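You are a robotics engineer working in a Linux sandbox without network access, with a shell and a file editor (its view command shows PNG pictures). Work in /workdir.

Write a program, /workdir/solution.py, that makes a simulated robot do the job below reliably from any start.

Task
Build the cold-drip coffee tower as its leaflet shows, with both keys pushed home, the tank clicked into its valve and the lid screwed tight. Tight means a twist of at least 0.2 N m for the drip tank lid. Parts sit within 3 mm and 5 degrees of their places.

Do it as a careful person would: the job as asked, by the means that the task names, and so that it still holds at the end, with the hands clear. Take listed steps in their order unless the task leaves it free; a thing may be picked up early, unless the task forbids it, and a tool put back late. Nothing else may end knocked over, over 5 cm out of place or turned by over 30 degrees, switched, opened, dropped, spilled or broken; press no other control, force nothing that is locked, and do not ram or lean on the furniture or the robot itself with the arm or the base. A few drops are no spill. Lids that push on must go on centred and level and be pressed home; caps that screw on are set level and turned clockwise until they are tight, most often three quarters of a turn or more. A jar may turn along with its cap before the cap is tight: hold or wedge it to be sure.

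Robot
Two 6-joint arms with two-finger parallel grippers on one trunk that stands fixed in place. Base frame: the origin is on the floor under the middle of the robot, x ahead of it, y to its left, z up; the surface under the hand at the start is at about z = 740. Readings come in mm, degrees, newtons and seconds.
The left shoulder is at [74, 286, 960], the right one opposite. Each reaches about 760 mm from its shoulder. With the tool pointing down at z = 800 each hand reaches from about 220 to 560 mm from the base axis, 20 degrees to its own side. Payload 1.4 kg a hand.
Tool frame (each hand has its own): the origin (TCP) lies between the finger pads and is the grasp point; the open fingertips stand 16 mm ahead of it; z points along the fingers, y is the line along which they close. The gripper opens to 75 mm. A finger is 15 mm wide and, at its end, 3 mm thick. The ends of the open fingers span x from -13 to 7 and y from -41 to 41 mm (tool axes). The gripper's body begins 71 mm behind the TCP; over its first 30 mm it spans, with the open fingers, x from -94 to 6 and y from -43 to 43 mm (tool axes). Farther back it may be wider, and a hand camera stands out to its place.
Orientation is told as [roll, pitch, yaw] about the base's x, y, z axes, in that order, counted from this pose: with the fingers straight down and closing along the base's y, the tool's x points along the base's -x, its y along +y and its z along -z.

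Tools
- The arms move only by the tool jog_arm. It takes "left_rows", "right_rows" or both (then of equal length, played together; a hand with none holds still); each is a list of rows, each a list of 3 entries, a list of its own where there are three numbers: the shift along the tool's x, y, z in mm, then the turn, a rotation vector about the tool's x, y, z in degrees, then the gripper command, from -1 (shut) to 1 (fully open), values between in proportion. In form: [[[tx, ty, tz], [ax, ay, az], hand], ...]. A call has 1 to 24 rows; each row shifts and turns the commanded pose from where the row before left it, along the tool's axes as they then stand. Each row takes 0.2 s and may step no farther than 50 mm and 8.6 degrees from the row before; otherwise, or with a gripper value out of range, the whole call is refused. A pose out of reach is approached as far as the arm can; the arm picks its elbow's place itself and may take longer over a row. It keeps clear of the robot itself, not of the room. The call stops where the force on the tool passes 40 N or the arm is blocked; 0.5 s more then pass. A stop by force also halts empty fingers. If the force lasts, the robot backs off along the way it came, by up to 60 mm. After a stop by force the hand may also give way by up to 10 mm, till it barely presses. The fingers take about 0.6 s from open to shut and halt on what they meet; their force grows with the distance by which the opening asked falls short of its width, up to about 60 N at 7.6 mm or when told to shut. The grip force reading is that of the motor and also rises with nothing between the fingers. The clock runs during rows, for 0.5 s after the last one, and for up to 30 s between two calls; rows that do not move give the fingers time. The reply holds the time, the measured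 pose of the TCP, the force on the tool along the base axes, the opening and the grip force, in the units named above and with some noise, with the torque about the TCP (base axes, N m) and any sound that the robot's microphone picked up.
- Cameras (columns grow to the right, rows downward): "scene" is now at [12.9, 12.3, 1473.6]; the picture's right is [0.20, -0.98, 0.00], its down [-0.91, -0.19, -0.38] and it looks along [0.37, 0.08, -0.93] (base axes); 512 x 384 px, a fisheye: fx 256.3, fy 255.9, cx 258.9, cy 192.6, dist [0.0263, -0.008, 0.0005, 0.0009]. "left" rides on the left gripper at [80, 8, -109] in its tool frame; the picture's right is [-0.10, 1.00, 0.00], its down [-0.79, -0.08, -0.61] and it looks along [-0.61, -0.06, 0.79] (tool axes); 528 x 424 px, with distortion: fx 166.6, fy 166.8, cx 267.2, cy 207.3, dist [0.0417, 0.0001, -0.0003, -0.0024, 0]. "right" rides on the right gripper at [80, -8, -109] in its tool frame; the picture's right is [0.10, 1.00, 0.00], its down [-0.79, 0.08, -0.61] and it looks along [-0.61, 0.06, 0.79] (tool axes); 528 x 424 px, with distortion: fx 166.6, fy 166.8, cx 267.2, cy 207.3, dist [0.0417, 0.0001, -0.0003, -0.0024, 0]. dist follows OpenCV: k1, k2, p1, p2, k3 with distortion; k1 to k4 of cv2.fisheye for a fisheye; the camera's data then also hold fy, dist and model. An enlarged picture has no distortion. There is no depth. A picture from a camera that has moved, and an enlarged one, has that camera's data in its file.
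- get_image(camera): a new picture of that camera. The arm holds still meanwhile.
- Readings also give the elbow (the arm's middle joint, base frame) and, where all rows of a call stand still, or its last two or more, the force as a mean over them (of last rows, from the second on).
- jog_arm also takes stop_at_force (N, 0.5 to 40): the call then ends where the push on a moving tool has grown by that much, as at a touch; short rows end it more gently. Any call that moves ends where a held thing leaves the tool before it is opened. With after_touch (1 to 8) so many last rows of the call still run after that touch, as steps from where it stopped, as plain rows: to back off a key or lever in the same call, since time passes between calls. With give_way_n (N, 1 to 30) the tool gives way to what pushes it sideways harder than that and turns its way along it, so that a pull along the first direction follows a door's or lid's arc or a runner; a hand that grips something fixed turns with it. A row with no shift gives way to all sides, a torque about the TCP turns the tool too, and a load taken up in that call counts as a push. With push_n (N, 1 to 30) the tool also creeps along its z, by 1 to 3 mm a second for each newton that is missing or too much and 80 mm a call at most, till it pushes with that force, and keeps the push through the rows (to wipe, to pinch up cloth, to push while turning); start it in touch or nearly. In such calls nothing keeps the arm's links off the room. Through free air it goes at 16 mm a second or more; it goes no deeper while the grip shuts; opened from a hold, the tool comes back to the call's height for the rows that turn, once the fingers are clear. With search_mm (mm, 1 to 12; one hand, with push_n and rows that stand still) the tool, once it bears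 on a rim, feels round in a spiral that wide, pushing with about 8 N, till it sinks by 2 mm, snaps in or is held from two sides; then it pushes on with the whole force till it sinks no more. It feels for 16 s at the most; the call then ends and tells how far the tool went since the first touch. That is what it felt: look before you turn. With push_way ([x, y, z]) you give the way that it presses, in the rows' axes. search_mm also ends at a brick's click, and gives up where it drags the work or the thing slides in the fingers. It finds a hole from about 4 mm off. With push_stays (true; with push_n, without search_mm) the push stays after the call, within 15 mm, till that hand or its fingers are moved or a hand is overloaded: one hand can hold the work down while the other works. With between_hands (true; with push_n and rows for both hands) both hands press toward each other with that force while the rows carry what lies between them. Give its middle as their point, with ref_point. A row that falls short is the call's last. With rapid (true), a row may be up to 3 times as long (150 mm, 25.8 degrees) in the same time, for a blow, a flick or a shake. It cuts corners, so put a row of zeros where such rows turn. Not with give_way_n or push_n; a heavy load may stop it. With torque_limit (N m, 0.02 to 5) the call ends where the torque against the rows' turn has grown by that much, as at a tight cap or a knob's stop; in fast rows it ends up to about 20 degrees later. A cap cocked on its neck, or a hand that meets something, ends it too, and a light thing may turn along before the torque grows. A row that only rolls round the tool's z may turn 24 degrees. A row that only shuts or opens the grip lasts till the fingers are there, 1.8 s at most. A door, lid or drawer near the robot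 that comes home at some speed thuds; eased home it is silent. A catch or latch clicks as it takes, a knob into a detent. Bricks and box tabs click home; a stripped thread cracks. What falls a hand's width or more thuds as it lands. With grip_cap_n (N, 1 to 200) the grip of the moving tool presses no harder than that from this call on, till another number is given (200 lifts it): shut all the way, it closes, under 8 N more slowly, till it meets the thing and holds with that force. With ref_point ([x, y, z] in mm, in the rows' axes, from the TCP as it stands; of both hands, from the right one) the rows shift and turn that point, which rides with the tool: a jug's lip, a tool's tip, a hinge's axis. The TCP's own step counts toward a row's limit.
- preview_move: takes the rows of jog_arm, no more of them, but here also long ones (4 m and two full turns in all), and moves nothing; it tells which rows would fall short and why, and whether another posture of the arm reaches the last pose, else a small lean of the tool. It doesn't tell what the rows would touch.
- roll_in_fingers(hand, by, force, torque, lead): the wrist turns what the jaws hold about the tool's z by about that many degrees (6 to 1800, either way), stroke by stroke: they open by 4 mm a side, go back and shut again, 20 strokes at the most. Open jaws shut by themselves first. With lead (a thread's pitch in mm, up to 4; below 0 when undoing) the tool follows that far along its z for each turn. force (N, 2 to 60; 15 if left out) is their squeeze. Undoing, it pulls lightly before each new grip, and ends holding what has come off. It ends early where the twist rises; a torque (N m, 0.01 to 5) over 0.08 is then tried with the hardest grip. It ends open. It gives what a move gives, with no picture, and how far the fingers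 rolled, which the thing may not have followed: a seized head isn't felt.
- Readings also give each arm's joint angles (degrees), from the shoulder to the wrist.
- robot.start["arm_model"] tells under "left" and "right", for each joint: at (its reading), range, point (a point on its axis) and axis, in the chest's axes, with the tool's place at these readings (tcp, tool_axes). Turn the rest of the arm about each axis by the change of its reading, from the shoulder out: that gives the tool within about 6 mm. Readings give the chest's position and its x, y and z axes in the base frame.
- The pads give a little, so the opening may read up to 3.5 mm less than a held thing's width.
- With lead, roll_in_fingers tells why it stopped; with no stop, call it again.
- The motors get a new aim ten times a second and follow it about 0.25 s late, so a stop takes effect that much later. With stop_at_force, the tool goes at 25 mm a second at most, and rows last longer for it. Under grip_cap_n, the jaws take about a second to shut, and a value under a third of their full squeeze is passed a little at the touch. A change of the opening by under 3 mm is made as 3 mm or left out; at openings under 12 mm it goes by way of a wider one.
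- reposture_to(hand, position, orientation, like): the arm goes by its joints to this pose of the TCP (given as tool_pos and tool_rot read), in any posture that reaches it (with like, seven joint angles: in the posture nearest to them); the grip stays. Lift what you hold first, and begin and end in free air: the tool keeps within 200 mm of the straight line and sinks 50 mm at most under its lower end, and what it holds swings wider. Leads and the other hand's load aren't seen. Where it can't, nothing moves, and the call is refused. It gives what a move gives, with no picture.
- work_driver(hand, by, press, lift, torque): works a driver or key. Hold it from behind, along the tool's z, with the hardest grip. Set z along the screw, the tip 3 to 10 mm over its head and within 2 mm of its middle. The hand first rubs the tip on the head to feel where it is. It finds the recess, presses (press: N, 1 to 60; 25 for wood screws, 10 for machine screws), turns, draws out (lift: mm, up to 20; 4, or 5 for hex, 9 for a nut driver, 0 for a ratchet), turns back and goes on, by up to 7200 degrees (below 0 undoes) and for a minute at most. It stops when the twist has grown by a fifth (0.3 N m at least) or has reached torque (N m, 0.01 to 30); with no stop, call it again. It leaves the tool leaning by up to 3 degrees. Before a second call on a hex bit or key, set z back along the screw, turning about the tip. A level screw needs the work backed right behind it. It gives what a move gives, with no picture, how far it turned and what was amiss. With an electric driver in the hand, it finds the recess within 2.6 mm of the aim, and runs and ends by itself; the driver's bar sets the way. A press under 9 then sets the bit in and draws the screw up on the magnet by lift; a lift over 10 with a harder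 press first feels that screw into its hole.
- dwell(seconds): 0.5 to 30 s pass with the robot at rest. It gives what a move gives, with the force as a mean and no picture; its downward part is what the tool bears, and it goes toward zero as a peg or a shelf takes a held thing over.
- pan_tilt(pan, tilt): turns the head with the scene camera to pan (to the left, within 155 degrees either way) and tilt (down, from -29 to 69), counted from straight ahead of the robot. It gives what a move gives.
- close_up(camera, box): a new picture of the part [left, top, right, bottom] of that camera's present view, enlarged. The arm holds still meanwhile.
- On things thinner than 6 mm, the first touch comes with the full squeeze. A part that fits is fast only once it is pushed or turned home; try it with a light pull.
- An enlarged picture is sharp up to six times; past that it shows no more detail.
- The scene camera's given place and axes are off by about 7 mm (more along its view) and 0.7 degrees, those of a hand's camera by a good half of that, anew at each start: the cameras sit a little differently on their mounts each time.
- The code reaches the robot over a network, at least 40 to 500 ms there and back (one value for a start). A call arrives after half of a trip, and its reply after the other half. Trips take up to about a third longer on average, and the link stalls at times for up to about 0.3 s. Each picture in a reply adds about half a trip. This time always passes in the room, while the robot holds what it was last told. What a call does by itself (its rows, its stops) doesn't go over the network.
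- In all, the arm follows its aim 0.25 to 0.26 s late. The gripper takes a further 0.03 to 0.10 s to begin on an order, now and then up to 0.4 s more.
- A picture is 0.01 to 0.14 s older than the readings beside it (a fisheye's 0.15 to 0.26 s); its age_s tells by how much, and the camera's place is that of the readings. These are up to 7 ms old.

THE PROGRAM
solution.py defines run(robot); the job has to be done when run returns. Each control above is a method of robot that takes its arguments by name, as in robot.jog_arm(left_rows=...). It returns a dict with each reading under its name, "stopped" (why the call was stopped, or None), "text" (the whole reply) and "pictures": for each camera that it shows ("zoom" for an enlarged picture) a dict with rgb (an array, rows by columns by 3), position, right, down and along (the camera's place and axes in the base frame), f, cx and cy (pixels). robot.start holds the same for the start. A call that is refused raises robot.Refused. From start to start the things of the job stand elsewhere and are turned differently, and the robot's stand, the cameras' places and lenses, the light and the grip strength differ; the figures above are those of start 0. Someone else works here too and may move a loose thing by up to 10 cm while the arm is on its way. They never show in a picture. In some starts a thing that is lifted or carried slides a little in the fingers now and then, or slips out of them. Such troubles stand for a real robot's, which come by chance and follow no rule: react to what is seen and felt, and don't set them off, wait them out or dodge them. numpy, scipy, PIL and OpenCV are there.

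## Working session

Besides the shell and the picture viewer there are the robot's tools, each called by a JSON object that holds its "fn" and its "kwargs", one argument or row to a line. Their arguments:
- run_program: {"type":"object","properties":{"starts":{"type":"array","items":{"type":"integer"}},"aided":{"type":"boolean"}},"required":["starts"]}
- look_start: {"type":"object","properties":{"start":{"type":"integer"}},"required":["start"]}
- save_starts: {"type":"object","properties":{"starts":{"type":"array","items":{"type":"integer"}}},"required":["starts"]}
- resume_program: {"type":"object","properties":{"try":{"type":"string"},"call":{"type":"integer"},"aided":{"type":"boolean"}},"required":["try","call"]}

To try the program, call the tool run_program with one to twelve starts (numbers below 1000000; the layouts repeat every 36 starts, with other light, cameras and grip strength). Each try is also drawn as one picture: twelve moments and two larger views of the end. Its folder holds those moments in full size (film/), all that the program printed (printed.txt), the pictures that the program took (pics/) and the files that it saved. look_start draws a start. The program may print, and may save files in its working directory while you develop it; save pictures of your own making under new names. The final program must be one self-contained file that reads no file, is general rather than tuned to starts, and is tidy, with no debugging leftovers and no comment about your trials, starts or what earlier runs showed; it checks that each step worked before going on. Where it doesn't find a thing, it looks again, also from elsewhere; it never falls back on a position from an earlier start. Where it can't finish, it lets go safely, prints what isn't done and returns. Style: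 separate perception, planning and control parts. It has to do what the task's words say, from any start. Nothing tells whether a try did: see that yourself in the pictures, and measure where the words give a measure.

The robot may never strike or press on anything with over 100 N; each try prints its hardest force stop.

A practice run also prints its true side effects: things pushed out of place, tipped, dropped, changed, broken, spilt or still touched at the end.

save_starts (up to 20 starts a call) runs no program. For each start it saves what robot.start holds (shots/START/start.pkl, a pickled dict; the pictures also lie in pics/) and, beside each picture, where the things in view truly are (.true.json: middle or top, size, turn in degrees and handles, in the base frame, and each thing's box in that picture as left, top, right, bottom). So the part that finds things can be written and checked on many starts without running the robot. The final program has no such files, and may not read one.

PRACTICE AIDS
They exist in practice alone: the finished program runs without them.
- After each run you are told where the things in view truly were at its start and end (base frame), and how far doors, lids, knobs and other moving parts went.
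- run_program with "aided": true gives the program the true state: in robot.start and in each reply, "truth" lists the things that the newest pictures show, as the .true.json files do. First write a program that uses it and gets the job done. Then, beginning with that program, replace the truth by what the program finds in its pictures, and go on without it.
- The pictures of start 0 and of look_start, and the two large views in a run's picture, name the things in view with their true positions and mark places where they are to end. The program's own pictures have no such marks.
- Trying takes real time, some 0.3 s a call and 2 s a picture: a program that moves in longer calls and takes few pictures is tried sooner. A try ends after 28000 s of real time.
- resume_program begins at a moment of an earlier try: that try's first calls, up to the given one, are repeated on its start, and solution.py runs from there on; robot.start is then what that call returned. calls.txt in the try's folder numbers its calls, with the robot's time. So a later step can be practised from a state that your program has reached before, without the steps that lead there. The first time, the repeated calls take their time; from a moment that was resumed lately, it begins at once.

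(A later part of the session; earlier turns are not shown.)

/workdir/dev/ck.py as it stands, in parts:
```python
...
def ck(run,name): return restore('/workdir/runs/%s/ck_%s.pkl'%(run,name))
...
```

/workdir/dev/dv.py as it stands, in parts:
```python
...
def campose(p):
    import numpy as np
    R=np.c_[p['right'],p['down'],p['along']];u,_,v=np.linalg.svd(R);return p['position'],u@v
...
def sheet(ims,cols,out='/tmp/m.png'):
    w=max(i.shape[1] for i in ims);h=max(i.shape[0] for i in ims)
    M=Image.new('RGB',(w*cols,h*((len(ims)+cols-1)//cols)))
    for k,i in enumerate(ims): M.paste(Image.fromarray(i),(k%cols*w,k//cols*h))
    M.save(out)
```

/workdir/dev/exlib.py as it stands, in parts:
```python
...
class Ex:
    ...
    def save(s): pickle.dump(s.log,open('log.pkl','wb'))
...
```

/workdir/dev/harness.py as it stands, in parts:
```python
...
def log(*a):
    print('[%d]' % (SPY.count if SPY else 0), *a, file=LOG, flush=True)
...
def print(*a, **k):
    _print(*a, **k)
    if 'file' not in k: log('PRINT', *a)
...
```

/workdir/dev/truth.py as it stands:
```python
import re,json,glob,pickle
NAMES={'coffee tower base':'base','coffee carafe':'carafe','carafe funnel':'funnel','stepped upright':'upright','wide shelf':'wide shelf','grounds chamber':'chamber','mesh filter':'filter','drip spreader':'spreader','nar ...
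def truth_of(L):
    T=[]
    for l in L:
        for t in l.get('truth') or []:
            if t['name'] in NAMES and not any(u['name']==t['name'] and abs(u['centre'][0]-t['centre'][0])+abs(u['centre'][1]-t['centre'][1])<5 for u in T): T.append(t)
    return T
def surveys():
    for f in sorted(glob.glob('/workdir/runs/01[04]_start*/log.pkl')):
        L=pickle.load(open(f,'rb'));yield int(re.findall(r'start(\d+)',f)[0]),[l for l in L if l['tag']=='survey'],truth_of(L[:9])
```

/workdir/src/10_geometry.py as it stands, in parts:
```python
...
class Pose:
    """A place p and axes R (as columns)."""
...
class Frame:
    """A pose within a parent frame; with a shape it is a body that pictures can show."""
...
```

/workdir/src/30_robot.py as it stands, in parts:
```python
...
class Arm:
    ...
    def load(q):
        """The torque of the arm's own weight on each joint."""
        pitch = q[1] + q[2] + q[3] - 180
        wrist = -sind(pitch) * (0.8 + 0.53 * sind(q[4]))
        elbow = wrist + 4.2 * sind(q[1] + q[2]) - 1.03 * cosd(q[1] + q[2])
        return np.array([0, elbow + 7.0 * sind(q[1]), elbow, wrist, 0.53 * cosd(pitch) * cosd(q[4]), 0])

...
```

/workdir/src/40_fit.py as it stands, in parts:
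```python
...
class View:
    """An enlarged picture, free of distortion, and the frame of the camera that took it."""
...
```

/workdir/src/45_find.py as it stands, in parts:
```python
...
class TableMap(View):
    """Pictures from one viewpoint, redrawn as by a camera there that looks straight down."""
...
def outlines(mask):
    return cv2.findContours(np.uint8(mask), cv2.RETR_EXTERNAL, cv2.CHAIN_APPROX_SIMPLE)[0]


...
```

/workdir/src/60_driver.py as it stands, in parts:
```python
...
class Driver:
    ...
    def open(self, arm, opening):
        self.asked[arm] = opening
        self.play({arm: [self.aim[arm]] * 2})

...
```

```bash
cd /workdir && cat dev/layouts.py dev/tfind.py dev/dv.py; ls runs | head -80; ls runs/024_start1/pics | head -20; df -h /workdir /tmp | tail -2
```

```text
# caches the found layouts of the surveyed starts for offline planner tests
import sys;sys.path.insert(0,'/workdir/dev')
from dv import *
from truth import *
exec(src('00','10','20','30','35','40','45'))
ORDER=['base','upright','upright','wide shelf','narrow shelf','spreader','valve','lid','funnel','filter','tank','carafe','chamber','key','key']
out={};ims=[]
for st,L,T in surveys():
    m=TableMap([View(l['pic'],Frame(Pose(*campose(l['pic'])))) for l in L]);taken=np.zeros_like(m.covered);bl=[];parts=[]
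    for k in ORDER:
        w,p=m.find(k,RESTS[k][:1],taken,bl)
        b=Frame(p,shape=SHAPES[k],name=k);taken|=m.silhouette(b);bl.append(b)
        c=p(SHAPES[k].middle);yaw=azimuth((p.R@RESTS[k][0].T)[:,0]);r=resting(SHAPES[k],rz(yaw)@RESTS[k][0]).shifted(Z*(8 if k in('upright','wide shelf') else 0))
        h=r(SHAPES[k].middle)[2];c=m.eye+(c-m.eye)*(h-m.eye[2])/(c[2]-m.eye[2]);r=r.shifted([c[0],c[1],0])
        parts.append((k,r.p,r.R))
    c=Clutter(m,bl);im=m.rgb.copy()
    for (h,d),col in zip(c.layers,((0,255,0),(255,255,0),(255,128,0),(255,0,0))): im[d==0]=im[d==0]//2+np.array(col)//2
    ims.append(cv2.resize(im,None,fx=.3,fy=.3,interpolation=cv2.INTER_AREA))
    out[st]=(parts,[(h,d.astype(np.float16)) for h,d in c.layers],c.off_table.astype(np.float16))
pickle.dump(out,open('/tmp/layouts.pkl','wb'));sheet(ims,3)
import sys;sys.path.insert(0,'/workdir/dev')
from dv import *
from truth import *
exec(src('00','10','20','30','40','45'))
np.set_printoptions(precision=1,suppress=True,linewidth=200)
ims=[]
ORDER=['base','upright','upright','wide shelf','narrow shelf','spreader','valve','lid','funnel','filter','tank','carafe','chamber','key','key']
for st,L,T in surveys():
    if len(sys.argv)>1 and str(st) not in sys.argv[1:]: continue
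    m=TableMap([View(l['pic'],Frame(Pose(*campose(l['pic'])))) for l in L]);taken=np.zeros_like(m.covered);t0=time.time();out=[];im=m.rgb.copy();im[m.foreign|~m.table]//=2;bl=[];off=None
    for k in ORDER:
        t=time.time();w,p=m.find(k,RESTS[k][:1],taken,bl)
        if p is None: out.append(f'{k}:NONE');continue
        b=Frame(p,shape=SHAPES[k]);taken|=m.silhouette(b);bl.append(b);c=p(SHAPES[k].middle)
        e=min((c-u['centre'] for u in T if NAMES[u['name']]==k),key=norm,default=np.full(3,999.))
        if off is None: off=e
        out.append(f'{k[:4]}:{w:.2f}'+(f'!!{e-off}' if norm((e-off)[:2])>12 else ''))
        for q in m.project(p(SHAPES[k].edges(p.local(m.eye))[0])): cv2.circle(im,tuple(np.int32(q)),1,(0,255,0),-1)
    print(st,'%.0fs'%(time.time()-t0),off,' '.join(out),flush=True);ims.append(cv2.resize(im,None,fx=.36,fy=.36,interpolation=cv2.INTER_AREA))
sheet(ims,3)
# development helpers
import glob,pickle,sys,time,json,os
from PIL import Image, ImageDraw
def src(*names):
    return ''.join(open(f).read() for f in sorted(glob.glob('/workdir/src/*.py')) if not names or os.path.basename(f)[:2] in names)
def load(n): return pickle.load(open(glob.glob(f'/workdir/runs/{n}*/log.pkl')[0],'rb'))
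def campose(p):
    import numpy as np
    R=np.c_[p['right'],p['down'],p['along']];u,_,v=np.linalg.svd(R);return p['position'],u@v
def draw(fit,view,s=1.5,flip=False):
    import numpy as np, cv2
    im=cv2.resize(view.rgb,None,fx=s,fy=s,interpolation=cv2.INTER_CUBIC)
    fit.collect()
    for v,b,P,T,K in fit.sets:
        if v is not view: continue
        px,n,_=fit.linearise(v,b,P,T);o,c=v.edge_offsets(px,n,K,2)
        for q,oo,cc in zip(px,o,c):
            cv2.circle(im,tuple(int(x) for x in np.round(((q+0.5)*s-0.5)*16)),16,(0,255,0) if abs(oo)<1.3 and cc>0.4 else (255,0,0),-1,cv2.LINE_AA,4)
    return im[::-1,::-1] if flip else im
def sheet(ims,cols,out='/tmp/m.png'):
    w=max(i.shape[1] for i in ims);h=max(i.shape[0] for i in ims)
    M=Image.new('RGB',(w*cols,h*((len(ims)+cols-1)//cols)))
    for k,i in enumerate(ims): M.paste(Image.fromarray(i),(k%cols*w,k//cols*h))
    M.save(out)
002_start0
003_start0
004_start0
005_start0
006_start0
007_start0
008_start0
010_start0
010_start7
010_start9
013_start0
014_start1
014_start11
014_start13
014_start16
014_start2
014_start3
014_start5
014_start8
015_start0
016_start0
017_start0
018_start0
019_start0
020_start0
021_start0
021_start1
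021_start2
022_start0
023_start0
023_start7
024_start0
024_start1
024_start3
024_start5
025_start0
000_left.json
000_left.png
000_right.json
000_right.png
000_scene.json
000_scene.png
007_scene.json
007_scene.png
008_zoom.json
008_zoom.png
009_zoom.json
009_zoom.png
010_zoom.json
010_zoom.png
011_zoom.json
011_zoom.png
012_zoom.json
012_zoom.png
013_zoom.json
013_zoom.png
/dev/vda        252G  4.1G   78G   6% /
/dev/vda        252G  4.1G   78G   6% /
```

```bash
cd /workdir && export OMP_NUM_THREADS=1 && cat dev/truth.py && cat > /tmp/t8.py <<'E'
exec(open('/workdir/dev/ck.py').read())
import json
def pic(run,n):
    j=json.load(open('/workdir/runs/%s/pics/%03d_zoom.json'%(run,n)));j['rgb']=np.array(Image.open('/workdir/runs/%s/pics/%03d_zoom.png'%(run,n)).convert('RGB'));return j
ims=[]
for run in ('024_start1','024_start0','024_start3','024_start5'):
    L=[pic(run,n) for n in range(8,16)]
    m=TableMap([View(l,Frame(Pose(*campose(l)))) for l in L])
    scene=ck(run,'01')['job'].scene;im=m.rgb.copy()
    for (h,d),col in zip(scene.clutter.layers,((0,255,0),(255,255,0),(255,128,0),(255,0,0))):
        cv2.drawContours(im,outlines(d==0),-1,col,2)
    ims.append(cv2.resize(im,None,fx=.52,fy=.52,interpolation=cv2.INTER_AREA))
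    if run=='024_start1':
        d=scene.clutter.layers[2][1]==0;px=np.float32(m.rgb[d&~m.foreign]);w=np.log(px[:,0]+4)-np.log(px[:,2]+4);print(np.percentile(w,[5,25,50,75,95]),np.median(px,0))
sheet(ims,2)
E
timeout 500 python3 /tmp/t8.py
```

```text
import re,json,glob,pickle
NAMES={'coffee tower base':'base','coffee carafe':'carafe','carafe funnel':'funnel','stepped upright':'upright','wide shelf':'wide shelf','grounds chamber':'chamber','mesh filter':'filter','drip spreader':'spreader','narrow shelf':'narrow shelf','tusk key':'key','drip valve':'valve','drip tank':'tank','drip tank lid':'lid'}
def truth_of(L):
    T=[]
    for l in L:
        for t in l.get('truth') or []:
            if t['name'] in NAMES and not any(u['name']==t['name'] and abs(u['centre'][0]-t['centre'][0])+abs(u['centre'][1]-t['centre'][1])<5 for u in T): T.append(t)
    return T
def surveys():
    for f in sorted(glob.glob('/workdir/runs/01[04]_start*/log.pkl')):
        L=pickle.load(open(f,'rb'));yield int(re.findall(r'start(\d+)',f)[0]),[l for l in L if l['tag']=='survey'],truth_of(L[:9])
[-0.8 -0.1  0.5  0.9  1. ] [109. 106.  69.]
```

View /tmp/m.png

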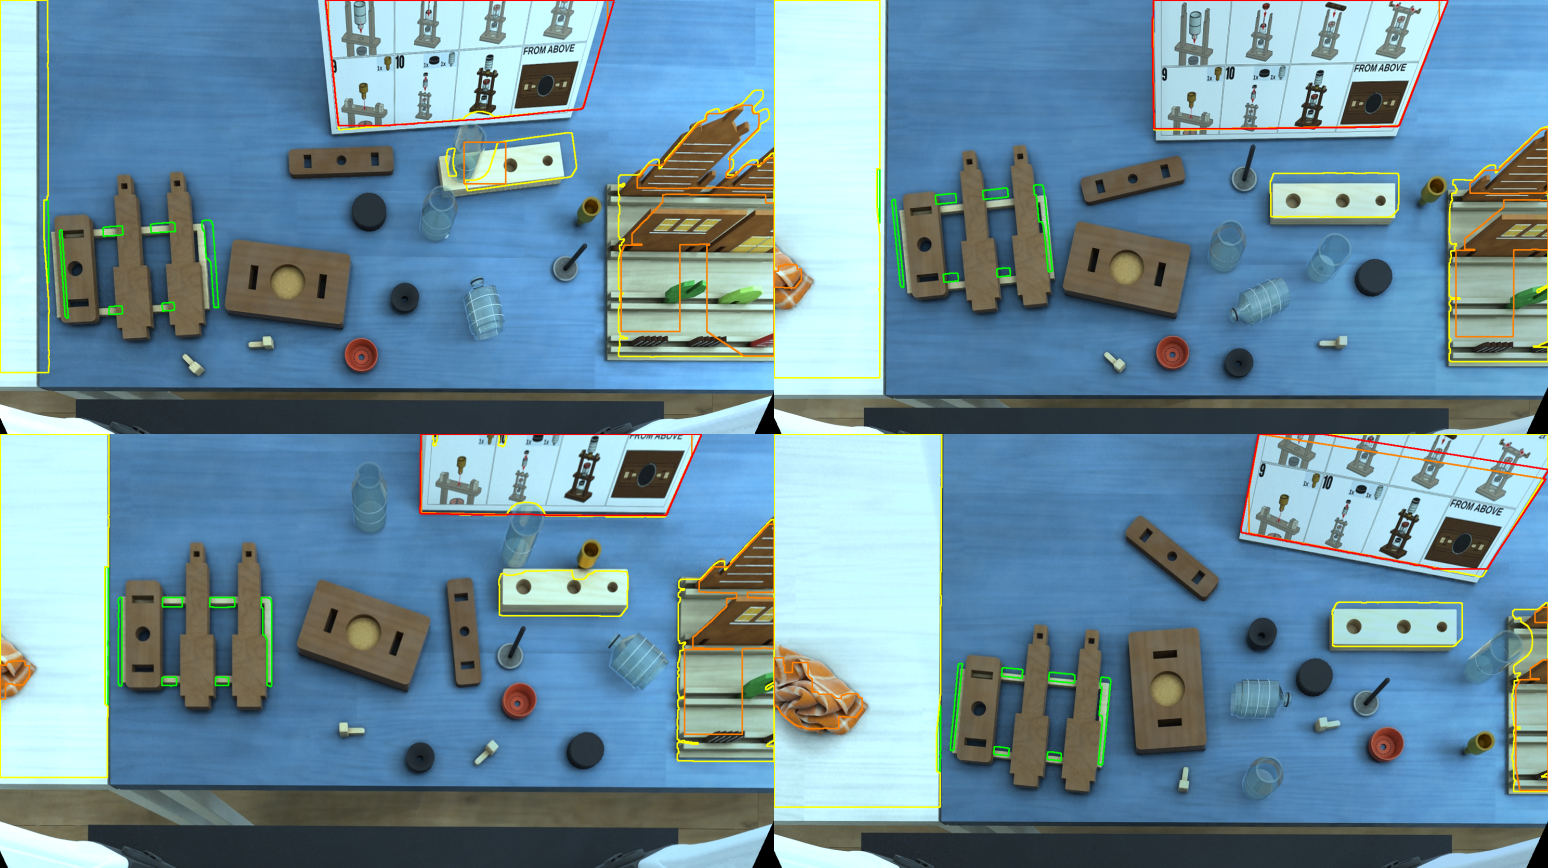

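```bash
cd /workdir && sed -n '/===== 18 /,$p' runs/024_start3/log.txt | grep -v "travel\|truth gaps" | cut -c1-260 | head -50; grep -n "^14[0-9][0-9]\|^13[0-9][0-9]" runs/024_start3/q.txt | head -0
```

```text
[796] ===== 18 seating the tank
[796] fetch tank Purpose -> Hold(right t87 w58@[-10.5  -0.3  26.2] c0.7 o70) (0.0s) openings 75.0 57.2
[799]     fit check_grip {'lid': (0.58, 112), 'tank': (0.55, 291)} [array([ 0.6, -0.5,  0.9,  0.8,  0.4, -0.7])]
[799]  check_grip right -> 0.56 (1.1s) 
[800]   watch_with left [[P[ 506.    35.3 1028.5],Shape],[P[ 517.6   71.  1028.5],Shape],[P[ 494.4   -0.3 1028.6],Shape],[P[  88.8 -281.8  954.8],Shape]] -> True (7.8s) off 36.5 aside [ 1.4 -2.  -0. ] turn [ 0.7  1.  -0.4] lead [-0.1  0.6  0.3 -2.   0.2 -0.7] 
[800]  call_helper -> None (7.8s) off 36.5 aside [ 1.4 -2.  -0. ] turn [ 0.7  1.  -0.4] lead [-0.1  0.6  0.3 -2.   0.2 -0.7] F [-1.2 -0.1 -1.8]
[803]     fit gauge {'lid': (0.51, 69), 'tank': (0.64, 224), 'narrow shelf': (0.83, 201), 'valve': (0.88, 168)} [array([ 0.1,  1.3,  0.2, -0.1,  0.1,  0.1]), array([-0. ,  4.5,  0.3, -0.1,  0. ,  0. ]), array([ 0.1,  0.5, -0.3, -0. , -0.1,  0.1]), array([ 5.3,
[803]  gauge 14 -> [0.62,0.86] (4.2s) off 31.2 aside [ 0.7 -7.2 -0. ] turn [ 1.3  1.  -0.9] lead [-0.1  0.6  0.3 -2.   0.2 -0.7] F [-1.2 -0.1 -1.8]
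[803] CHECKPOINT 18p call 803
[803] present -> None (24.5s) off 31.2 aside [ 0.7 -7.2 -0. ] turn [ 1.3  1.  -0.9] lead [-0.1  0.6  0.3 -2.   0.2 -0.7] F [-1.2 -0.1 -1.8]
[807]     fit gauge {'lid': (0.66, 110), 'tank': (0.6, 271), 'narrow shelf': (0.86, 267), 'valve': (0.84, 167)} [array([-0.3, -0.1,  0.3,  0. ,  0.2, -0.1]), array([-0.1, -0.1, -0.8, -0.1,  0. ,  0. ]), array([ 0. ,  0.6, -0.2, -0.2, -0.1,  0.2]), array([ 0.3,
[807]   gauge 14 -> [0.63,0.86] (3.9s) off 24.2 aside [ 1.8 -0.8 -0. ] turn [-0.   0.  -0.4] lead [-0.1  0.6  0.8 -1.5 -0.6 -0.2] F [ 0.6 -0.3 -0.5]
[809]   settle right P[ 511.4   34.  1050.9] [32.  -0.7  7.1] 0.70 [ 0.  0. -1.] -> 0.13 (3.2s) 
[809]  hover 14 -> None (10.5s) off 17.0 aside [-0.1 -0.1 -0. ] turn [ 0.1  0.  -0.3] lead [-0.1  0.4  0.9 -2.  -0.4 -0.5] F [ 0.3 -0.4 -0.7]
[810]   advance 8.50 2.00 -> True (3.1s) off 9.0 aside [ 2.8 -1.4 -0. ] turn [0.6 1.7 0.1] lead [-0.   0.7  0.3 -0.1 -0.1 -0.1] F [-0.3  0.1 -0.7]
[810]  work_in 8.50 2.00 -> True (3.1s) off 9.0 aside [ 2.8 -1.4 -0. ] turn [0.6 1.7 0.1] lead [-0.   0.7  0.3 -0.1 -0.1 -0.1] F [-0.3  0.1 -0.7]
[810] enter 14 -> None (13.7s) off 9.0 aside [ 2.8 -1.4 -0. ] turn [0.6 1.7 0.1] lead [-0.   0.7  0.3 -0.1 -0.1 -0.1] F [-0.3  0.1 -0.7]
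[813]  advance -3 3.00 -> False (13.4s) off 1.5 aside [ 0.6 -1.2 -0. ] turn [0.3 0.2 0.2] lead [-0.   1.6  1.1  0.6 -0.  -0.9] F [ 2.2 -1.1  2.9]
[818] SOUND heard: snap
[819]  go_home TROUBLE the tank does not click into the valve
[820] PRINT seating the tank: the tank does not click into the valve
[831]  strayed [TableMap] -> [] (0.0s) 
[832]     fit check_base {'base': (0.87, 235)} [array([-0.,  0.,  0.,  0.,  0.,  0.])]
[832]  check_base -> True (2.6s) 
[832] review -> None (13.7s) 
[832] fetch tank Purpose -> Hold(right t88 w58@[-5.9  0.7 32.2] c0.5 o70) (0.0s) openings 75.0 57.2
[835]     fit check_grip {'lid': (0.83, 102), 'tank': (0.35, 277)} [array([-0.6, -0.1, -0.2,  0.1,  0.4,  0.8])]
[835]  check_grip right -> 0.49 (1.2s) 
[836]     fit check_grip {'lid': (0.53, 101), 'tank': (0.41, 277)} [array([-8.4, -0.6, -2.8,  1.6,  7.4,  0.4])]
[836]  check_grip right -> 0.45 (1.5s) 
[837]   watch_with left [[P[ 515.2   33.5 1025.3],Shape],[P[ 525.4   69.6 1024.3],Shape],[P[ 505.    -2.6 1026.3],Shape],[P[  88.9 -281.9  954.8],Shape]] -> True (8.3s) off 41.1 aside [ 2.8 -5.5 -0. ] turn [ 8.2  0.4 -2. ] lead [ 0.1 -0.1  0.5 -2.   0.1 -0.1] 
[837]  call_helper -> None (8.3s) off 41.1 aside [ 2.8 -5.5 -0. ] turn [ 8.2  0.4 -2. ] lead [ 0.1 -0.1  0.5 -2.   0.1 -0.1] F [ 0.4  0.6 -0.8]
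[840]     fit gauge {'lid': (0.54, 40), 'tank': (0.34, 204), 'narrow shelf': (0.82, 196), 'valve': (0.23, 169)} [array([ 0.4,  1.6, -1.1,  0. ,  0.1, -0. ]), array([-0.4,  3.6,  0.6, -0.3,  0. ,  0.1]), array([ 0.1,  0.3,  0.5,  0.1, -0.1,  0.1]), array([-1.3,
[840]  gauge 14 -> [0.38,0.55] (4.1s) off 42.0 aside [ 1.5 -5.9 -0. ] turn [ 8.6  1.1 -1.9] lead [ 0.1 -0.1  0.5 -2.   0.1 -0.1] F [ 0.4  0.6 -0.8]
[840] CHECKPOINT 18p call 840
[840] present -> None (29.9s) off 42.0 aside [ 1.5 -5.9 -0. ] turn [ 8.6  1.1 -1.9] lead [ 0.1 -0.1  0.5 -2.   0.1 -0.1] F [ 0.4  0.6 -0.8]
[844]     fit gauge {'lid': (0.19, 156), 'tank': (0.4, 346), 'narrow shelf': (0.58, 235), 'valve': (0.22, 117)} [array([-1.7,  2.4, -3.7, -0.1, -0.1,  0. ]), array([ 0.2, -4.2, -1.7,  0.4,  0.1, -0.2]), array([-0.8,  0.4, -1. ,  0.3,  0.5,  0.1]), array([ 1.1,
[844]   gauge 14 -> [0.33,0.47] (6.0s) off 22.4 aside [-0.5 -4.3 -0. ] turn [-2.9  0.3 -0.1] lead [-0.   0.7  0.2 -1.1 -0.3 -0.4] F [ 0.4 -0.5 -1.4]
[851]   settle right P[ 516.2   33.3 1042. ] [23.4 -1.5 -0.2] 0.70 [ 0.  0. -1.] -> 1.99 (21.2s) 
[851]  hover 14 -> None (35.1s) off 22.1 aside [-0.9 -0.5 -0. ] turn [-2.3 -1.  -0.4] lead [-1.4  1.2 -0.2 -0.4 -0.4 -0.3] F [-0.7  4.4 -1. ]
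[855]   advance 8.50 2.00 -> False (15.3s) off 15.5 aside [ 0.  -3.3 -0. ] turn [ 0.1  0.7 -0. ] lead [-0.4  1.1  0.7  0.7 -0.1  0.4] F [-0.2  1.  -0.2]
[856]   stir 1.50 2.00 -> None (11.2s) off 12.3 aside [ 0.3 -3.3 -0. ] turn [0.4 1.2 0.2] lead [-0.2  0.9  0.3  0.5  0.2  0. ] F [-3.4  2.1  0.9]
[857]   advance 8.50 2.00 -> False (3.3s) off 12.5 aside [-0.2 -3.1 -0. ] turn [0.1 0.3 0.1] lead [-0.3  1.2  0.6  0.9  0.1  0.1] F [2.2 0.2 1.3]
[858]   stir 3.00 2.00 -> None (10.8s) off 11.9 aside [ 0.3 -3.4 -0. ] turn [0.1 0.3 0.2] lead [-0.3  1.2  0.1  1.2  0.2 -0.1] F [-6.1  2.3  0.5]
[859]   advance 8.50 2.00 -> False (3.6s) off 12.2 aside [ 0.3 -3.4 -0. ] turn [0.1 0.2 0.1] lead [-0.3  1.4  0.4  0.9  0.1 -0.1] F [-0.4  0.3  1.4]
[859]  work_in 8.50 2.00 -> False (44.3s) off 12.2 aside [ 0.3 -3.4 -0. ] turn [0.1 0.2 0.1] lead [-0.3  1.4  0.4  0.9  0.1 -0.1] F [-0.4  0.3  1.4]
[863]     fit gauge {'lid': (0.19, 158), 'tank': (0.58, 304), 'narrow shelf': (0.49, 233), 'valve': (0.6, 78)} [array([ 0.5,  0.2,  0.1,  0.1, -0.3,  0. ]), array([4.1, 0.7, 0.1, 0. , 0.4, 0. ]), array([-0.7,  1.2, -1.5,  0.2,  0.5,  0.3]), array([-4.2,  0.1, 
[863]  gauge 14 -> [0.45,0.53] (5.2s) off 18.2 aside [-0.5  0.6 -0. ] turn [-4.6  1.6  0.4] lead [-0.3 -0.3 -0.4 -1.8 -0.1 -0.5] F [-0.5  0.8 -3. ]
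[867]     fit gauge {'lid': (0.22, 167), 'tank': (0.49, 277), 'narrow shelf': (0.79, 231), 'valve': (0.73, 72)} [array([ 1.6, -1.7, -0.4,  0.1, -0. ,  0. ]), array([-3.3,  2. , -1.3, -0.1, -0.3,  0. ]), array([-0.9,  0.6,  0.4,  0.1,  0.1,  0.1]), array([-0.7,
[867]   gauge 14 -> [0.39,0.79] (5.4s) off 14.8 aside [ 0.5 -2.8 -0. ] turn [0.3 0.7 0.4] lead [-0.3 -0.3 -0.2 -0.8  0.1 -0.1] F [ 0.2 -0.  -2.4]
```

```bash
cd /workdir && sed -n '/===== 17 /,/===== 18/p' runs/024_start3/log.txt | grep -v "travel\|truth gaps" | sed -E 's/ lead \[[^]]*\]//; s/ +/ /g; s/\[ /[/g' | awk '/angle/{n++; if(n%5!=0 && n<52) next} {print}' | cut -c1-230 | head -90
```

```text
[639] ===== 17 screwing the lid on
[645] fit check_base {'base': (0.88, 239)} [array([-0., 0., 0., 0., 0., 0.])]
[645] check_base -> True (1.2s) 
[645] strayed [View,View] -> [] (0.0s) 
[645] all_in_place -> True (3.7s) 
[645] stopover [[2.56,right,Grasp],[2.92,right,Grasp],[3.09,right,Grasp],[3.10,right,Grasp]] -> [[2.56,right,Grasp],Hold(right t0 w58@[0. 0. 18.5] c1.3 o75)] (0.8s) 
[647] fit refit {'lid': (0.71, 178)} [array([-1.6, 0.7, 0.2, 0. , 0.1, 0.4]), array([-0.4, -0.1, 3.7, 0. , -0.1, 0. ])]
[647] sight right lid -> True (0.8s) 
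[650] settle right P[323.8 -348.9 758.9] [0. 0. 10.] -> 1.07 (1.5s) 
[651] close_in right lid Grasp [-0. 0. 1.] -> None (6.0s) openings 75.0 58.0
[653] fit check_grip {'lid': (0.71, 164)} [array([-0.5, -0.8, 1.2, 0.1, 0.2, -0.2])]
[653] check_grip right -> 0.71 (1.0s) 
[653] pick lid Hold(right t0 w58@[0. 0. 18.5] c1.2 o75) -> None (14.7s) openings 75.0 58.0
[653] stopover [[0.00,right,Grasp]] -> [[0.00,right,Grasp],Hold(right t0 w59@[0.9 0.8 19.6] c1.0 o75)] (0.8s) 
[656] fit check_grip {'lid': (0.77, 163)} [array([0.7, -0.3, -0. , -0.2, -0.1, -0. ])]
[656] check_grip right -> 0.77 (0.8s) 
[661] let_go right 75.00 [-0. -0. 1.] -> None (3.2s) openings 75.0 75.0
[661] set_down lid Hold(right t0 w59@[0.9 0.8 19.6] c1.0 o75) -> None (23.3s) openings 75.0 75.0
[661] shift lid Purpose -> None (40.0s) openings 75.0 75.0
[661] pick -> Hold(right t0 w58@[-5. 0. 33.] c2.8 o75) (0.2s) 
[664] fit refit {'tank': (0.74, 348)} [array([0.2, 0.3, -0.3, 0.6, -0.5, 0.6]), array([-0.1, 0. , -0.1, -0. , -0. , 0. ])]
[664] sight right tank -> True (0.9s) 
[667] settle right P[479.7 -406.7 773.7] [0. 0. 10.] -> 0.41 (1.5s) 
[668] close_in right tank Grasp [-0. -0. 1.] -> None (5.7s) openings 75.0 57.2
[670] fit check_grip {'tank': (0.53, 327)} [array([-4.7, 1.1, 3.7, -0.8, -1.3, 0.3])]
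[670] check_grip right -> 0.53 (1.0s) 
[670] pick tank Hold(right t0 w58@[-5. 0. 33.] c2.8 o75) -> None (17.1s) openings 75.0 57.2
[670] fetch tank Purpose -> Hold(right t89 w58@[-8.5 -1.1 28.4] c1.0 o70) (17.4s) openings 75.0 57.2
[670] pick -> Hold(left t0 w58@[0. 0. 17.] c1.8 o75) (0.1s) 
[674] fit refit {'lid': (0.6, 177)} [array([-0.8, 2.9, 0.2, -0. , -0.1, 0.4]), array([-0.7, -0.3, 2.6, 0. , 0. , 0. ])]
[674] sight left lid -> True (1.1s) 
[677] settle left P[350.1 1.4 757.2] [0. 0. 10.] -> 0.94 (2.5s) 
[678] close_in left lid Grasp [-0. -0. 1.] -> None (10.0s) openings 58.0 57.2
[680] fit check_grip {'lid': (0.71, 163)} [array([-0.2, 0.5, 0.4, -0.4, 0.1, -0.1])]
[680] check_grip left -> 0.71 (1.1s) 
[680] pick lid Hold(left t0 w58@[0. 0. 17.] c1.8 o75) -> None (35.4s) openings 58.0 57.2
[680] fetch lid Purpose -> Hold(left t0 w59@[-1.7 -0.5 15.3] c0.0 o75) (35.5s) openings 58.0 57.2
[686] fit check_grip {'tank': (0.6, 329)} [array([-2.4, -0.8, 1.8, 1. , -1.6, 0.6])]
[686] check_grip right -> 0.60 (1.2s) 
[688] fit check_grip {'lid': (0.71, 163)} [array([-0.2, -0.8, -0.3, 0.4, -0.2, 0.2])]
[688] check_grip left -> 0.71 (1.2s) 
[688] call_helper -> None (0.0s) off 29.4 aside [-0.7 -0.9 0. ] turn [-0. -0.2 -0.6] F [-0.6 0.4 -0.6]
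[691] fit gauge {'lid': (0.51, 319), 'tank': (0.39, 647)} [array([-3.2, -2.5, 0.1, 0.4, 0.1, -0. ]), array([1. , 0.2, -2.1, 0. , 0.1, -0.1]), array([0. , -0.4, 0.9, 0.3, 0. , -0.1]), array([-0.1, -0. , 0.2, -0.1, -0.2, 0. ])]
[691] gauge 9 -> [0.51,0.39] (4.6s) off 30.1 aside [-7. -0.6 0. ] turn [-0.1 -0.5 -0.5] F [-0.6 0.4 -0.6]
[691] CHECKPOINT 17p call 691
[691] present -> None (15.6s) off 30.1 aside [-7. -0.6 0. ] turn [-0.1 -0.5 -0.5] F [-0.6 0.4 -0.6]
[695] fit gauge {'lid': (0.49, 331), 'tank': (0.38, 599)} [array([-1.9, 0.4, -1.7, 0.1, 0.1, -0. ]), array([0.6, -1. , -0.4, 0. , -0.1, 0. ]), array([-0.2, -0.2, -0.4, -0.1, 0.2, 0. ]), array([-0.1, -0.3, 0.1, 0. , 0.1, 0.1])]
[695] gauge 9 -> [0.49,0.38] (4.1s) off 15.0 aside [-3.2 -1.2 0. ] turn [0. 0.3 -0.8] F [1.5 -0.4 0.3]
[701] settle left P[439.2 314.7 958.2] [-2.2 -0.6 15.3] 0.70 [0. 0. -1.] -> 0.19 (10.8s) 
[701] hover 9 -> None (19.5s) off 11.7 aside [0.1 0.5 0. ] turn [-0.1 0.5 -0.2] F [-0.5 0.9 -0.5]
[703] advance 3.60 2.00 -> False (5.1s) off 6.5 aside [0.2 0.1 0. ] turn [-0.3 -0.1 -0.1] F [0.9 -0.4 3.3]
[704] stir 1.50 2.00 -> None (7.7s) off 5.7 aside [-0.9 -0.1 0. ] turn [-0. -0.6 -0.4] F [-0.4 0.1 0.4]
[705] advance 3.60 2.00 -> False (2.5s) off 5.8 aside [-1.1 0.2 0. ] turn [-0.1 -0.7 -0.4] F [1.3 -0.9 2.9]
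[706] stir 3.00 2.00 -> None (7.8s) off 1.5 aside [-3. -0.1 0. ] turn [-0. -0.5 -0.4] F [-1.3 2.1 0.9]
[707] advance 3.60 2.00 -> True (2.8s) off 1.9 aside [-3.1 -0. 0. ] turn [-0.1 -0.6 -0.3] F [0.7 -0.2 1.9]
[707] work_in 3.60 2.00 -> True (25.9s) off 1.9 aside [-3.1 -0. 0. ] turn [-0.1 -0.6 -0.3] F [0.7 -0.2 1.9]
[707] enter 9 -> None (45.4s) off 1.9 aside [-3.1 -0. 0. ] turn [-0.1 -0.6 -0.3] F [0.7 -0.2 1.9]
[709] advance -3 3.00 -> False (4.7s) off 0.8 aside [-2.7 -1.1 0. ] turn [0. -1.1 -0.2] F [1.9 -1.2 3.9]
[710] twist -> -0.08 (0.0s) off 0.8 aside [-2.7 -0.9 0. ] turn [-0. -1.1 -0.3] F [1.1 -1.1 4. ]
[710] twist -> -0.08 (0.0s) off 0.8 aside [-2.7 -0.9 0. ] turn [-0. -1.1 -0.3] F [1.1 -1.1 4. ]
[711] swing [5. 10.] 0.81 3.00 -> None (2.1s) off 1.1 aside [-3. -1.7 0. ] turn [-0.3 -1.1 -9.3] F [2.2 -3. 3.2]
[711] twist -> 0.04 (0.0s) off 1.1 aside [-3. -1.7 0. ] turn [-0.3 -1.1 -9.3] F [2.2 -3. 3.2]
[711] twist -> 0.04 (0.0s) off 1.1 aside [-3. -1.7 0. ] turn [-0.3 -1.1 -9.3] F [2.2 -3. 3.2]
[711] twist -> 0.04 (0.0s) off 1.1 aside [-3. -1.7 0. ] turn [-0.3 -1.1 -9.3] F [2.2 -3. 3.2]
[712] swing [15. 20.] 0.81 3.00 -> None (2.0s) off 0.8 aside [-2.8 -1.9 0. ] turn [-0.4 -1. -19.2] F [-1.7 2.6 1.1]
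[712] twist -> 0.05 (0.0s) off 0.8 aside [-2.8 -1.9 0. ] turn [-0.4 -1. -19.2] F [-1.7 2.6 1.1]
[712] twist -> 0.05 (0.0s) off 0.8 aside [-2.8 -1.9 0. ] turn [-0.4 -1. -19.2] F [-1.7 2.6 1.1]
[712] twist -> 0.05 (0.0s) off 0.8 aside [-2.8 -1.9 0. ] turn [-0.4 -1. -19.2] F [-1.7 2.6 1.1]
[713] swing [25. 30.] 0.81 3.00 -> None (2.1s) off 0.8 aside [-2.5 -1.7 0. ] turn [-0.8 -0.7 -29.4] F [-1.2 1.1 1.7]
[713] twist -> -0.02 (0.0s) off 0.8 aside [-2.5 -1.7 0. ] turn [-0.8 -0.7 -29.4] F [-1.2 1.1 1.7]
[713] twist -> -0.02 (0.0s) off 0.8 aside [-2.5 -1.7 0. ] turn [-0.8 -0.7 -29.4] F [-1.2 1.1 1.7]
[713] twist -> -0.02 (0.0s) off 0.8 aside [-2.5 -1.7 0. ] turn [-0.8 -0.7 -29.4] F [-1.2 1.1 1.7]
[714] swing [35. 40.] 0.81 3.00 -> None (2.1s) off 0.5 aside [-1.8 -1.3 0. ] turn [-0.9 -0.8 -39.2] F [-1.4 2.4 0.6]
[714] twist -> 0.04 (0.0s) off 0.5 aside [-1.8 -1.3 0. ] turn [-0.9 -0.8 -39.2] F [-1.4 2.4 0.6]
[714] twist -> 0.04 (0.0s) off 0.5 aside [-1.8 -1.3 0. ] turn [-0.9 -0.8 -39.2] F [-1.4 2.4 0.6]
[714] twist -> 0.04 (0.0s) off 0.5 aside [-1.8 -1.3 0. ] turn [-0.9 -0.8 -39.2] F [-1.4 2.4 0.6]
[715] swing [45. 50.] 0.81 3.00 -> None (2.2s) off 1.0 aside [-1.7 -1.5 0. ] turn [-1.2 -1.2 -49. ] F [2.1 0.8 3.5]
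[715] twist -> 0.07 (0.0s) off 1.0 aside [-1.7 -1.5 0. ] turn [-1.2 -1.2 -49. ] F [2.1 0.8 3.5]
[715] angle 50 twist 0.07 off 1.0 aside [-1.7 -1.5 0. ] turn [-1.2 -1.2 -49. ] F [2.1 0.8 3.5] [-0.09, 0.06, 0.1] [0.13, 0.08, -0.1] 58.0 57.2
[715] twist -> 0.07 (0.0s) off 1.0 aside [-1.7 -1.5 0. ] turn [-1.2 -1.2 -49. ] F [2.1 0.8 3.5]
[715] twist -> 0.07 (0.0s) off 1.0 aside [-1.7 -1.5 0. ] turn [-1.2 -1.2 -49. ] F [2.1 0.8 3.5]
[716] swing [55. 60.] 0.81 3.00 -> None (2.2s) off 0.2 aside [-1.5 -1.5 0. ] turn [-1.3 -1. -59. ] F [-3. 2.9 1.1]
[716] twist -> 0.04 (0.0s) off 0.2 aside [-1.5 -1.5 0. ] turn [-1.3 -1. -59. ] F [-3. 2.9 1.1]
[716] twist -> 0.04 (0.0s) off 0.2 aside [-1.5 -1.5 0. ] turn [-1.3 -1. -59. ] F [-3. 2.9 1.1]
[716] twist -> 0.04 (0.0s) off 0.2 aside [-1.5 -1.5 0. ] turn [-1.3 -1. -59. ] F [-3. 2.9 1.1]
[717] swing [65. 70.] 0.81 3.00 -> None (2.1s) off 0.2 aside [-1.4 -1.4 0. ] turn [-1.6 -1.2 -69.2] F [2.2 0.3 2.8]
[717] twist -> -0.01 (0.0s) off 0.2 aside [-1.4 -1.4 0. ] turn [-1.6 -1.2 -69.2] F [2.2 0.3 2.8]
[717] twist -> -0.01 (0.0s) off 0.2 aside [-1.4 -1.4 0. ] turn [-1.6 -1.2 -69.2] F [2.2 0.3 2.8]
[717] twist -> -0.01 (0.0s) off 0.2 aside [-1.4 -1.4 0. ] turn [-1.6 -1.2 -69.2] F [2.2 0.3 2.8]
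[718] swing [75. 80.] 0.81 3.00 -> None (2.1s) off -0.0 aside [-1.1 -1.9 -0. ] turn [-1.5 -1.1 -79. ] F [1.5 0.8 1.6]
```

```bash
cd /workdir && sed -n '/===== 17 /,/===== 18/p' runs/024_start3/log.txt | grep "angle [0-9]\|lid \[\|inspect" | sed -E 's/ lead \[[^]]*\]//; s/ F .*//; s/ +/ /g; s/\[ /[/g' | awk '/angle/{n++; if(n%10!=0 && n%10!=1 && n<52) next} {print}' | cut -c1-200; awk '$1>=812 && $1<=819' runs/024_start3/q.txt | awk '{printf "%s: lead", $1; for(i=5;i<=10;i++) printf " %.1f", $i-$(i+6); printf " F %s %s %s\n",$17,$18,$19}'; ls runs/024_start3/fits | awk -F_ '$1>=664 && $1<=810'
```

```text
[711] angle 10 twist 0.04 off 1.1 aside [-3. -1.7 0. ] turn [-0.3 -1.1 -9.3]
[720] angle 100 twist -0.01 off 0.2 aside [-1. -1.9 0. ] turn [-1.4 -1.4 -99.2]
[725] angle 10 twist -0.01 off 0.3 aside [-2. -0.3 0. ] turn [-0.8 -0.7 -9.7]
[734] angle 100 twist 0.05 off -0.6 aside [-0.7 -2.7 -0. ] turn [-1. -0.5 -98.9]
[739] angle 10 twist 0.06 off 0.1 aside [-2.5 -1.4 0. ] turn [-0.3 -0.8 -9.2]
[748] angle 100 twist 0.09 off -1.1 aside [-1. -2.8 -0. ] turn [-0.8 -0.4 -98.7]
[753] angle 10 twist 0.04 off -2.7 aside [-1.3 -0.7 -0. ] turn [-0.3 -0.9 -9.6]
[762] angle 100 twist 0.03 off -3.5 aside [-1.1 -2.2 -0. ] turn [-1.2 -1.4 -98.9]
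[767] angle 10 twist 0.10 off -6.6 aside [-1.4 -0.1 -0. ] turn [-0.5 -0.9 -9.4]
[776] angle 100 twist 0.08 off -7.4 aside [-0.9 -1.9 -0. ] turn [-1. -1.4 -98.8]
[781] angle 10 twist 0.14 off -10.1 aside [-2.2 -0.9 -0. ] turn [-0.2 -1.4 -9. ]
[782] angle 20 twist 0.13 off -10.1 aside [-2.7 -1.2 -0. ] turn [-0.4 -1.3 -18.8]
[783] angle 30 twist 0.25 off -10.4 aside [-2.6 -1.5 -0. ] turn [-0.5 -1. -27.7]
[784] angle 32 twist 0.31 off -10.3 aside [-2.8 -1.2 -0. ] turn [-0.6 -1.2 -29.9]
[785] angle 35 twist 0.33 off -10.2 aside [-2.3 -1.9 -0. ] turn [-0.5 -1. -31.9]
[786] angle 38 twist 0.36 off -10.4 aside [-2.5 -2.1 -0. ] turn [-0.7 -0.9 -34. ]
[787] angle 40 twist 0.40 off -10.1 aside [-2.4 -1.6 -0. ] turn [-0.7 -1.1 -36.3]
[788] angle 42 twist 0.42 off -10.3 aside [-2.2 -2. -0. ] turn [-0.6 -1. -38.6]
[789] angle 45 twist 0.45 off -10.3 aside [-2.4 -2. -0. ] turn [-0.7 -0.9 -40.8]
[795] fit inspect {'lid': (0.43, 455), 'tank': (0.47, 494)} [array([-0.7, 0.9, 0.3, -0.2, 1.5, -0. ]), array([0.2, -1.3, 0.9, -0.2, -0.1, 0. ]), array([-1.7, 0.9, 0.6, 0. , 0.1, -0.3]), array([-0.6, -
[795] inspect [left,right] lid [tank] [443.7 314.1 938.9] 65 -> 0.43 (4.0s) 
[795] inspect -> 0.43 (4.0s) off -2.2 aside [1.1 -0.3 -0. ] turn [-1.1 1. -0. ]
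[795] lid [-1.1 0.3 84.8] [-0.7 1.4 40. ]
[796] truth gaps base [7.7 -2.6 0.2]; upright [8.7 -2.7 0.4]; key [8.5 -3.2 1.5]; upright [7.7 -2.4 0.4]; key [7.9 -2.9 1.5]; wide shelf [7.7 -2.6 0.4]; narrow shelf [8.7 -2.6 0.7]; carafe [8.7 -2.6 0
812: lead 0.0 1.2 0.6 -0.1 0.2 -0.8 F 0.300 -0.600 2.000
813: lead -0.0 1.2 0.8 -0.2 0.1 -0.9 F 1.800 1.700 2.900
814: lead -0.1 2.5 1.4 3.9 -0.1 -0.4 F -1.000 -1.900 3.700
815: lead -0.1 3.7 2.8 6.2 -0.5 -0.8 F -1.800 -2.200 8.900
816: lead -0.1 5.2 3.5 9.3 -0.6 -1.1 F 0.700 3.200 13.300
817: lead -0.1 6.5 4.8 11.7 -0.8 -1.2 F 2.200 3.100 16.900
818: lead -0.1 8.2 5.5 15.8 -1.0 -1.4 F 0.800 1.200 21.400
819: lead -0.2 9.4 6.9 19.0 -1.3 -1.9 F -0.300 -1.400 23.800
0664_refit_122.jpg
0670_check_grip_123.jpg
0674_refit_124.jpg
0680_check_grip_125.jpg
0686_check_grip_126.jpg
0688_check_grip_127.jpg
0691_gauge_128.jpg
0695_gauge_129.jpg
0795_inspect_130.jpg
0799_check_grip_131.jpg
0803_gauge_132.jpg
0807_gauge_133.jpg
```

```bash
cd /workdir && python3 - <<'E'
from PIL import Image
import glob
f=lambda n:Image.open(glob.glob('runs/024_start3/fits/%s*'%n)[0])
ims=[f('0686'),f('0695'),f('0795')]
print([i.size for i in ims])
W=max(i.width for i in ims);M=Image.new('RGB',(W,sum(i.height for i in ims)));y=0
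for i in ims: M.paste(i,(0,y));y+=i.height
M.save('/tmp/m.png')
E
```

```text
[(528, 425), (1568, 512), (1568, 512)]
```

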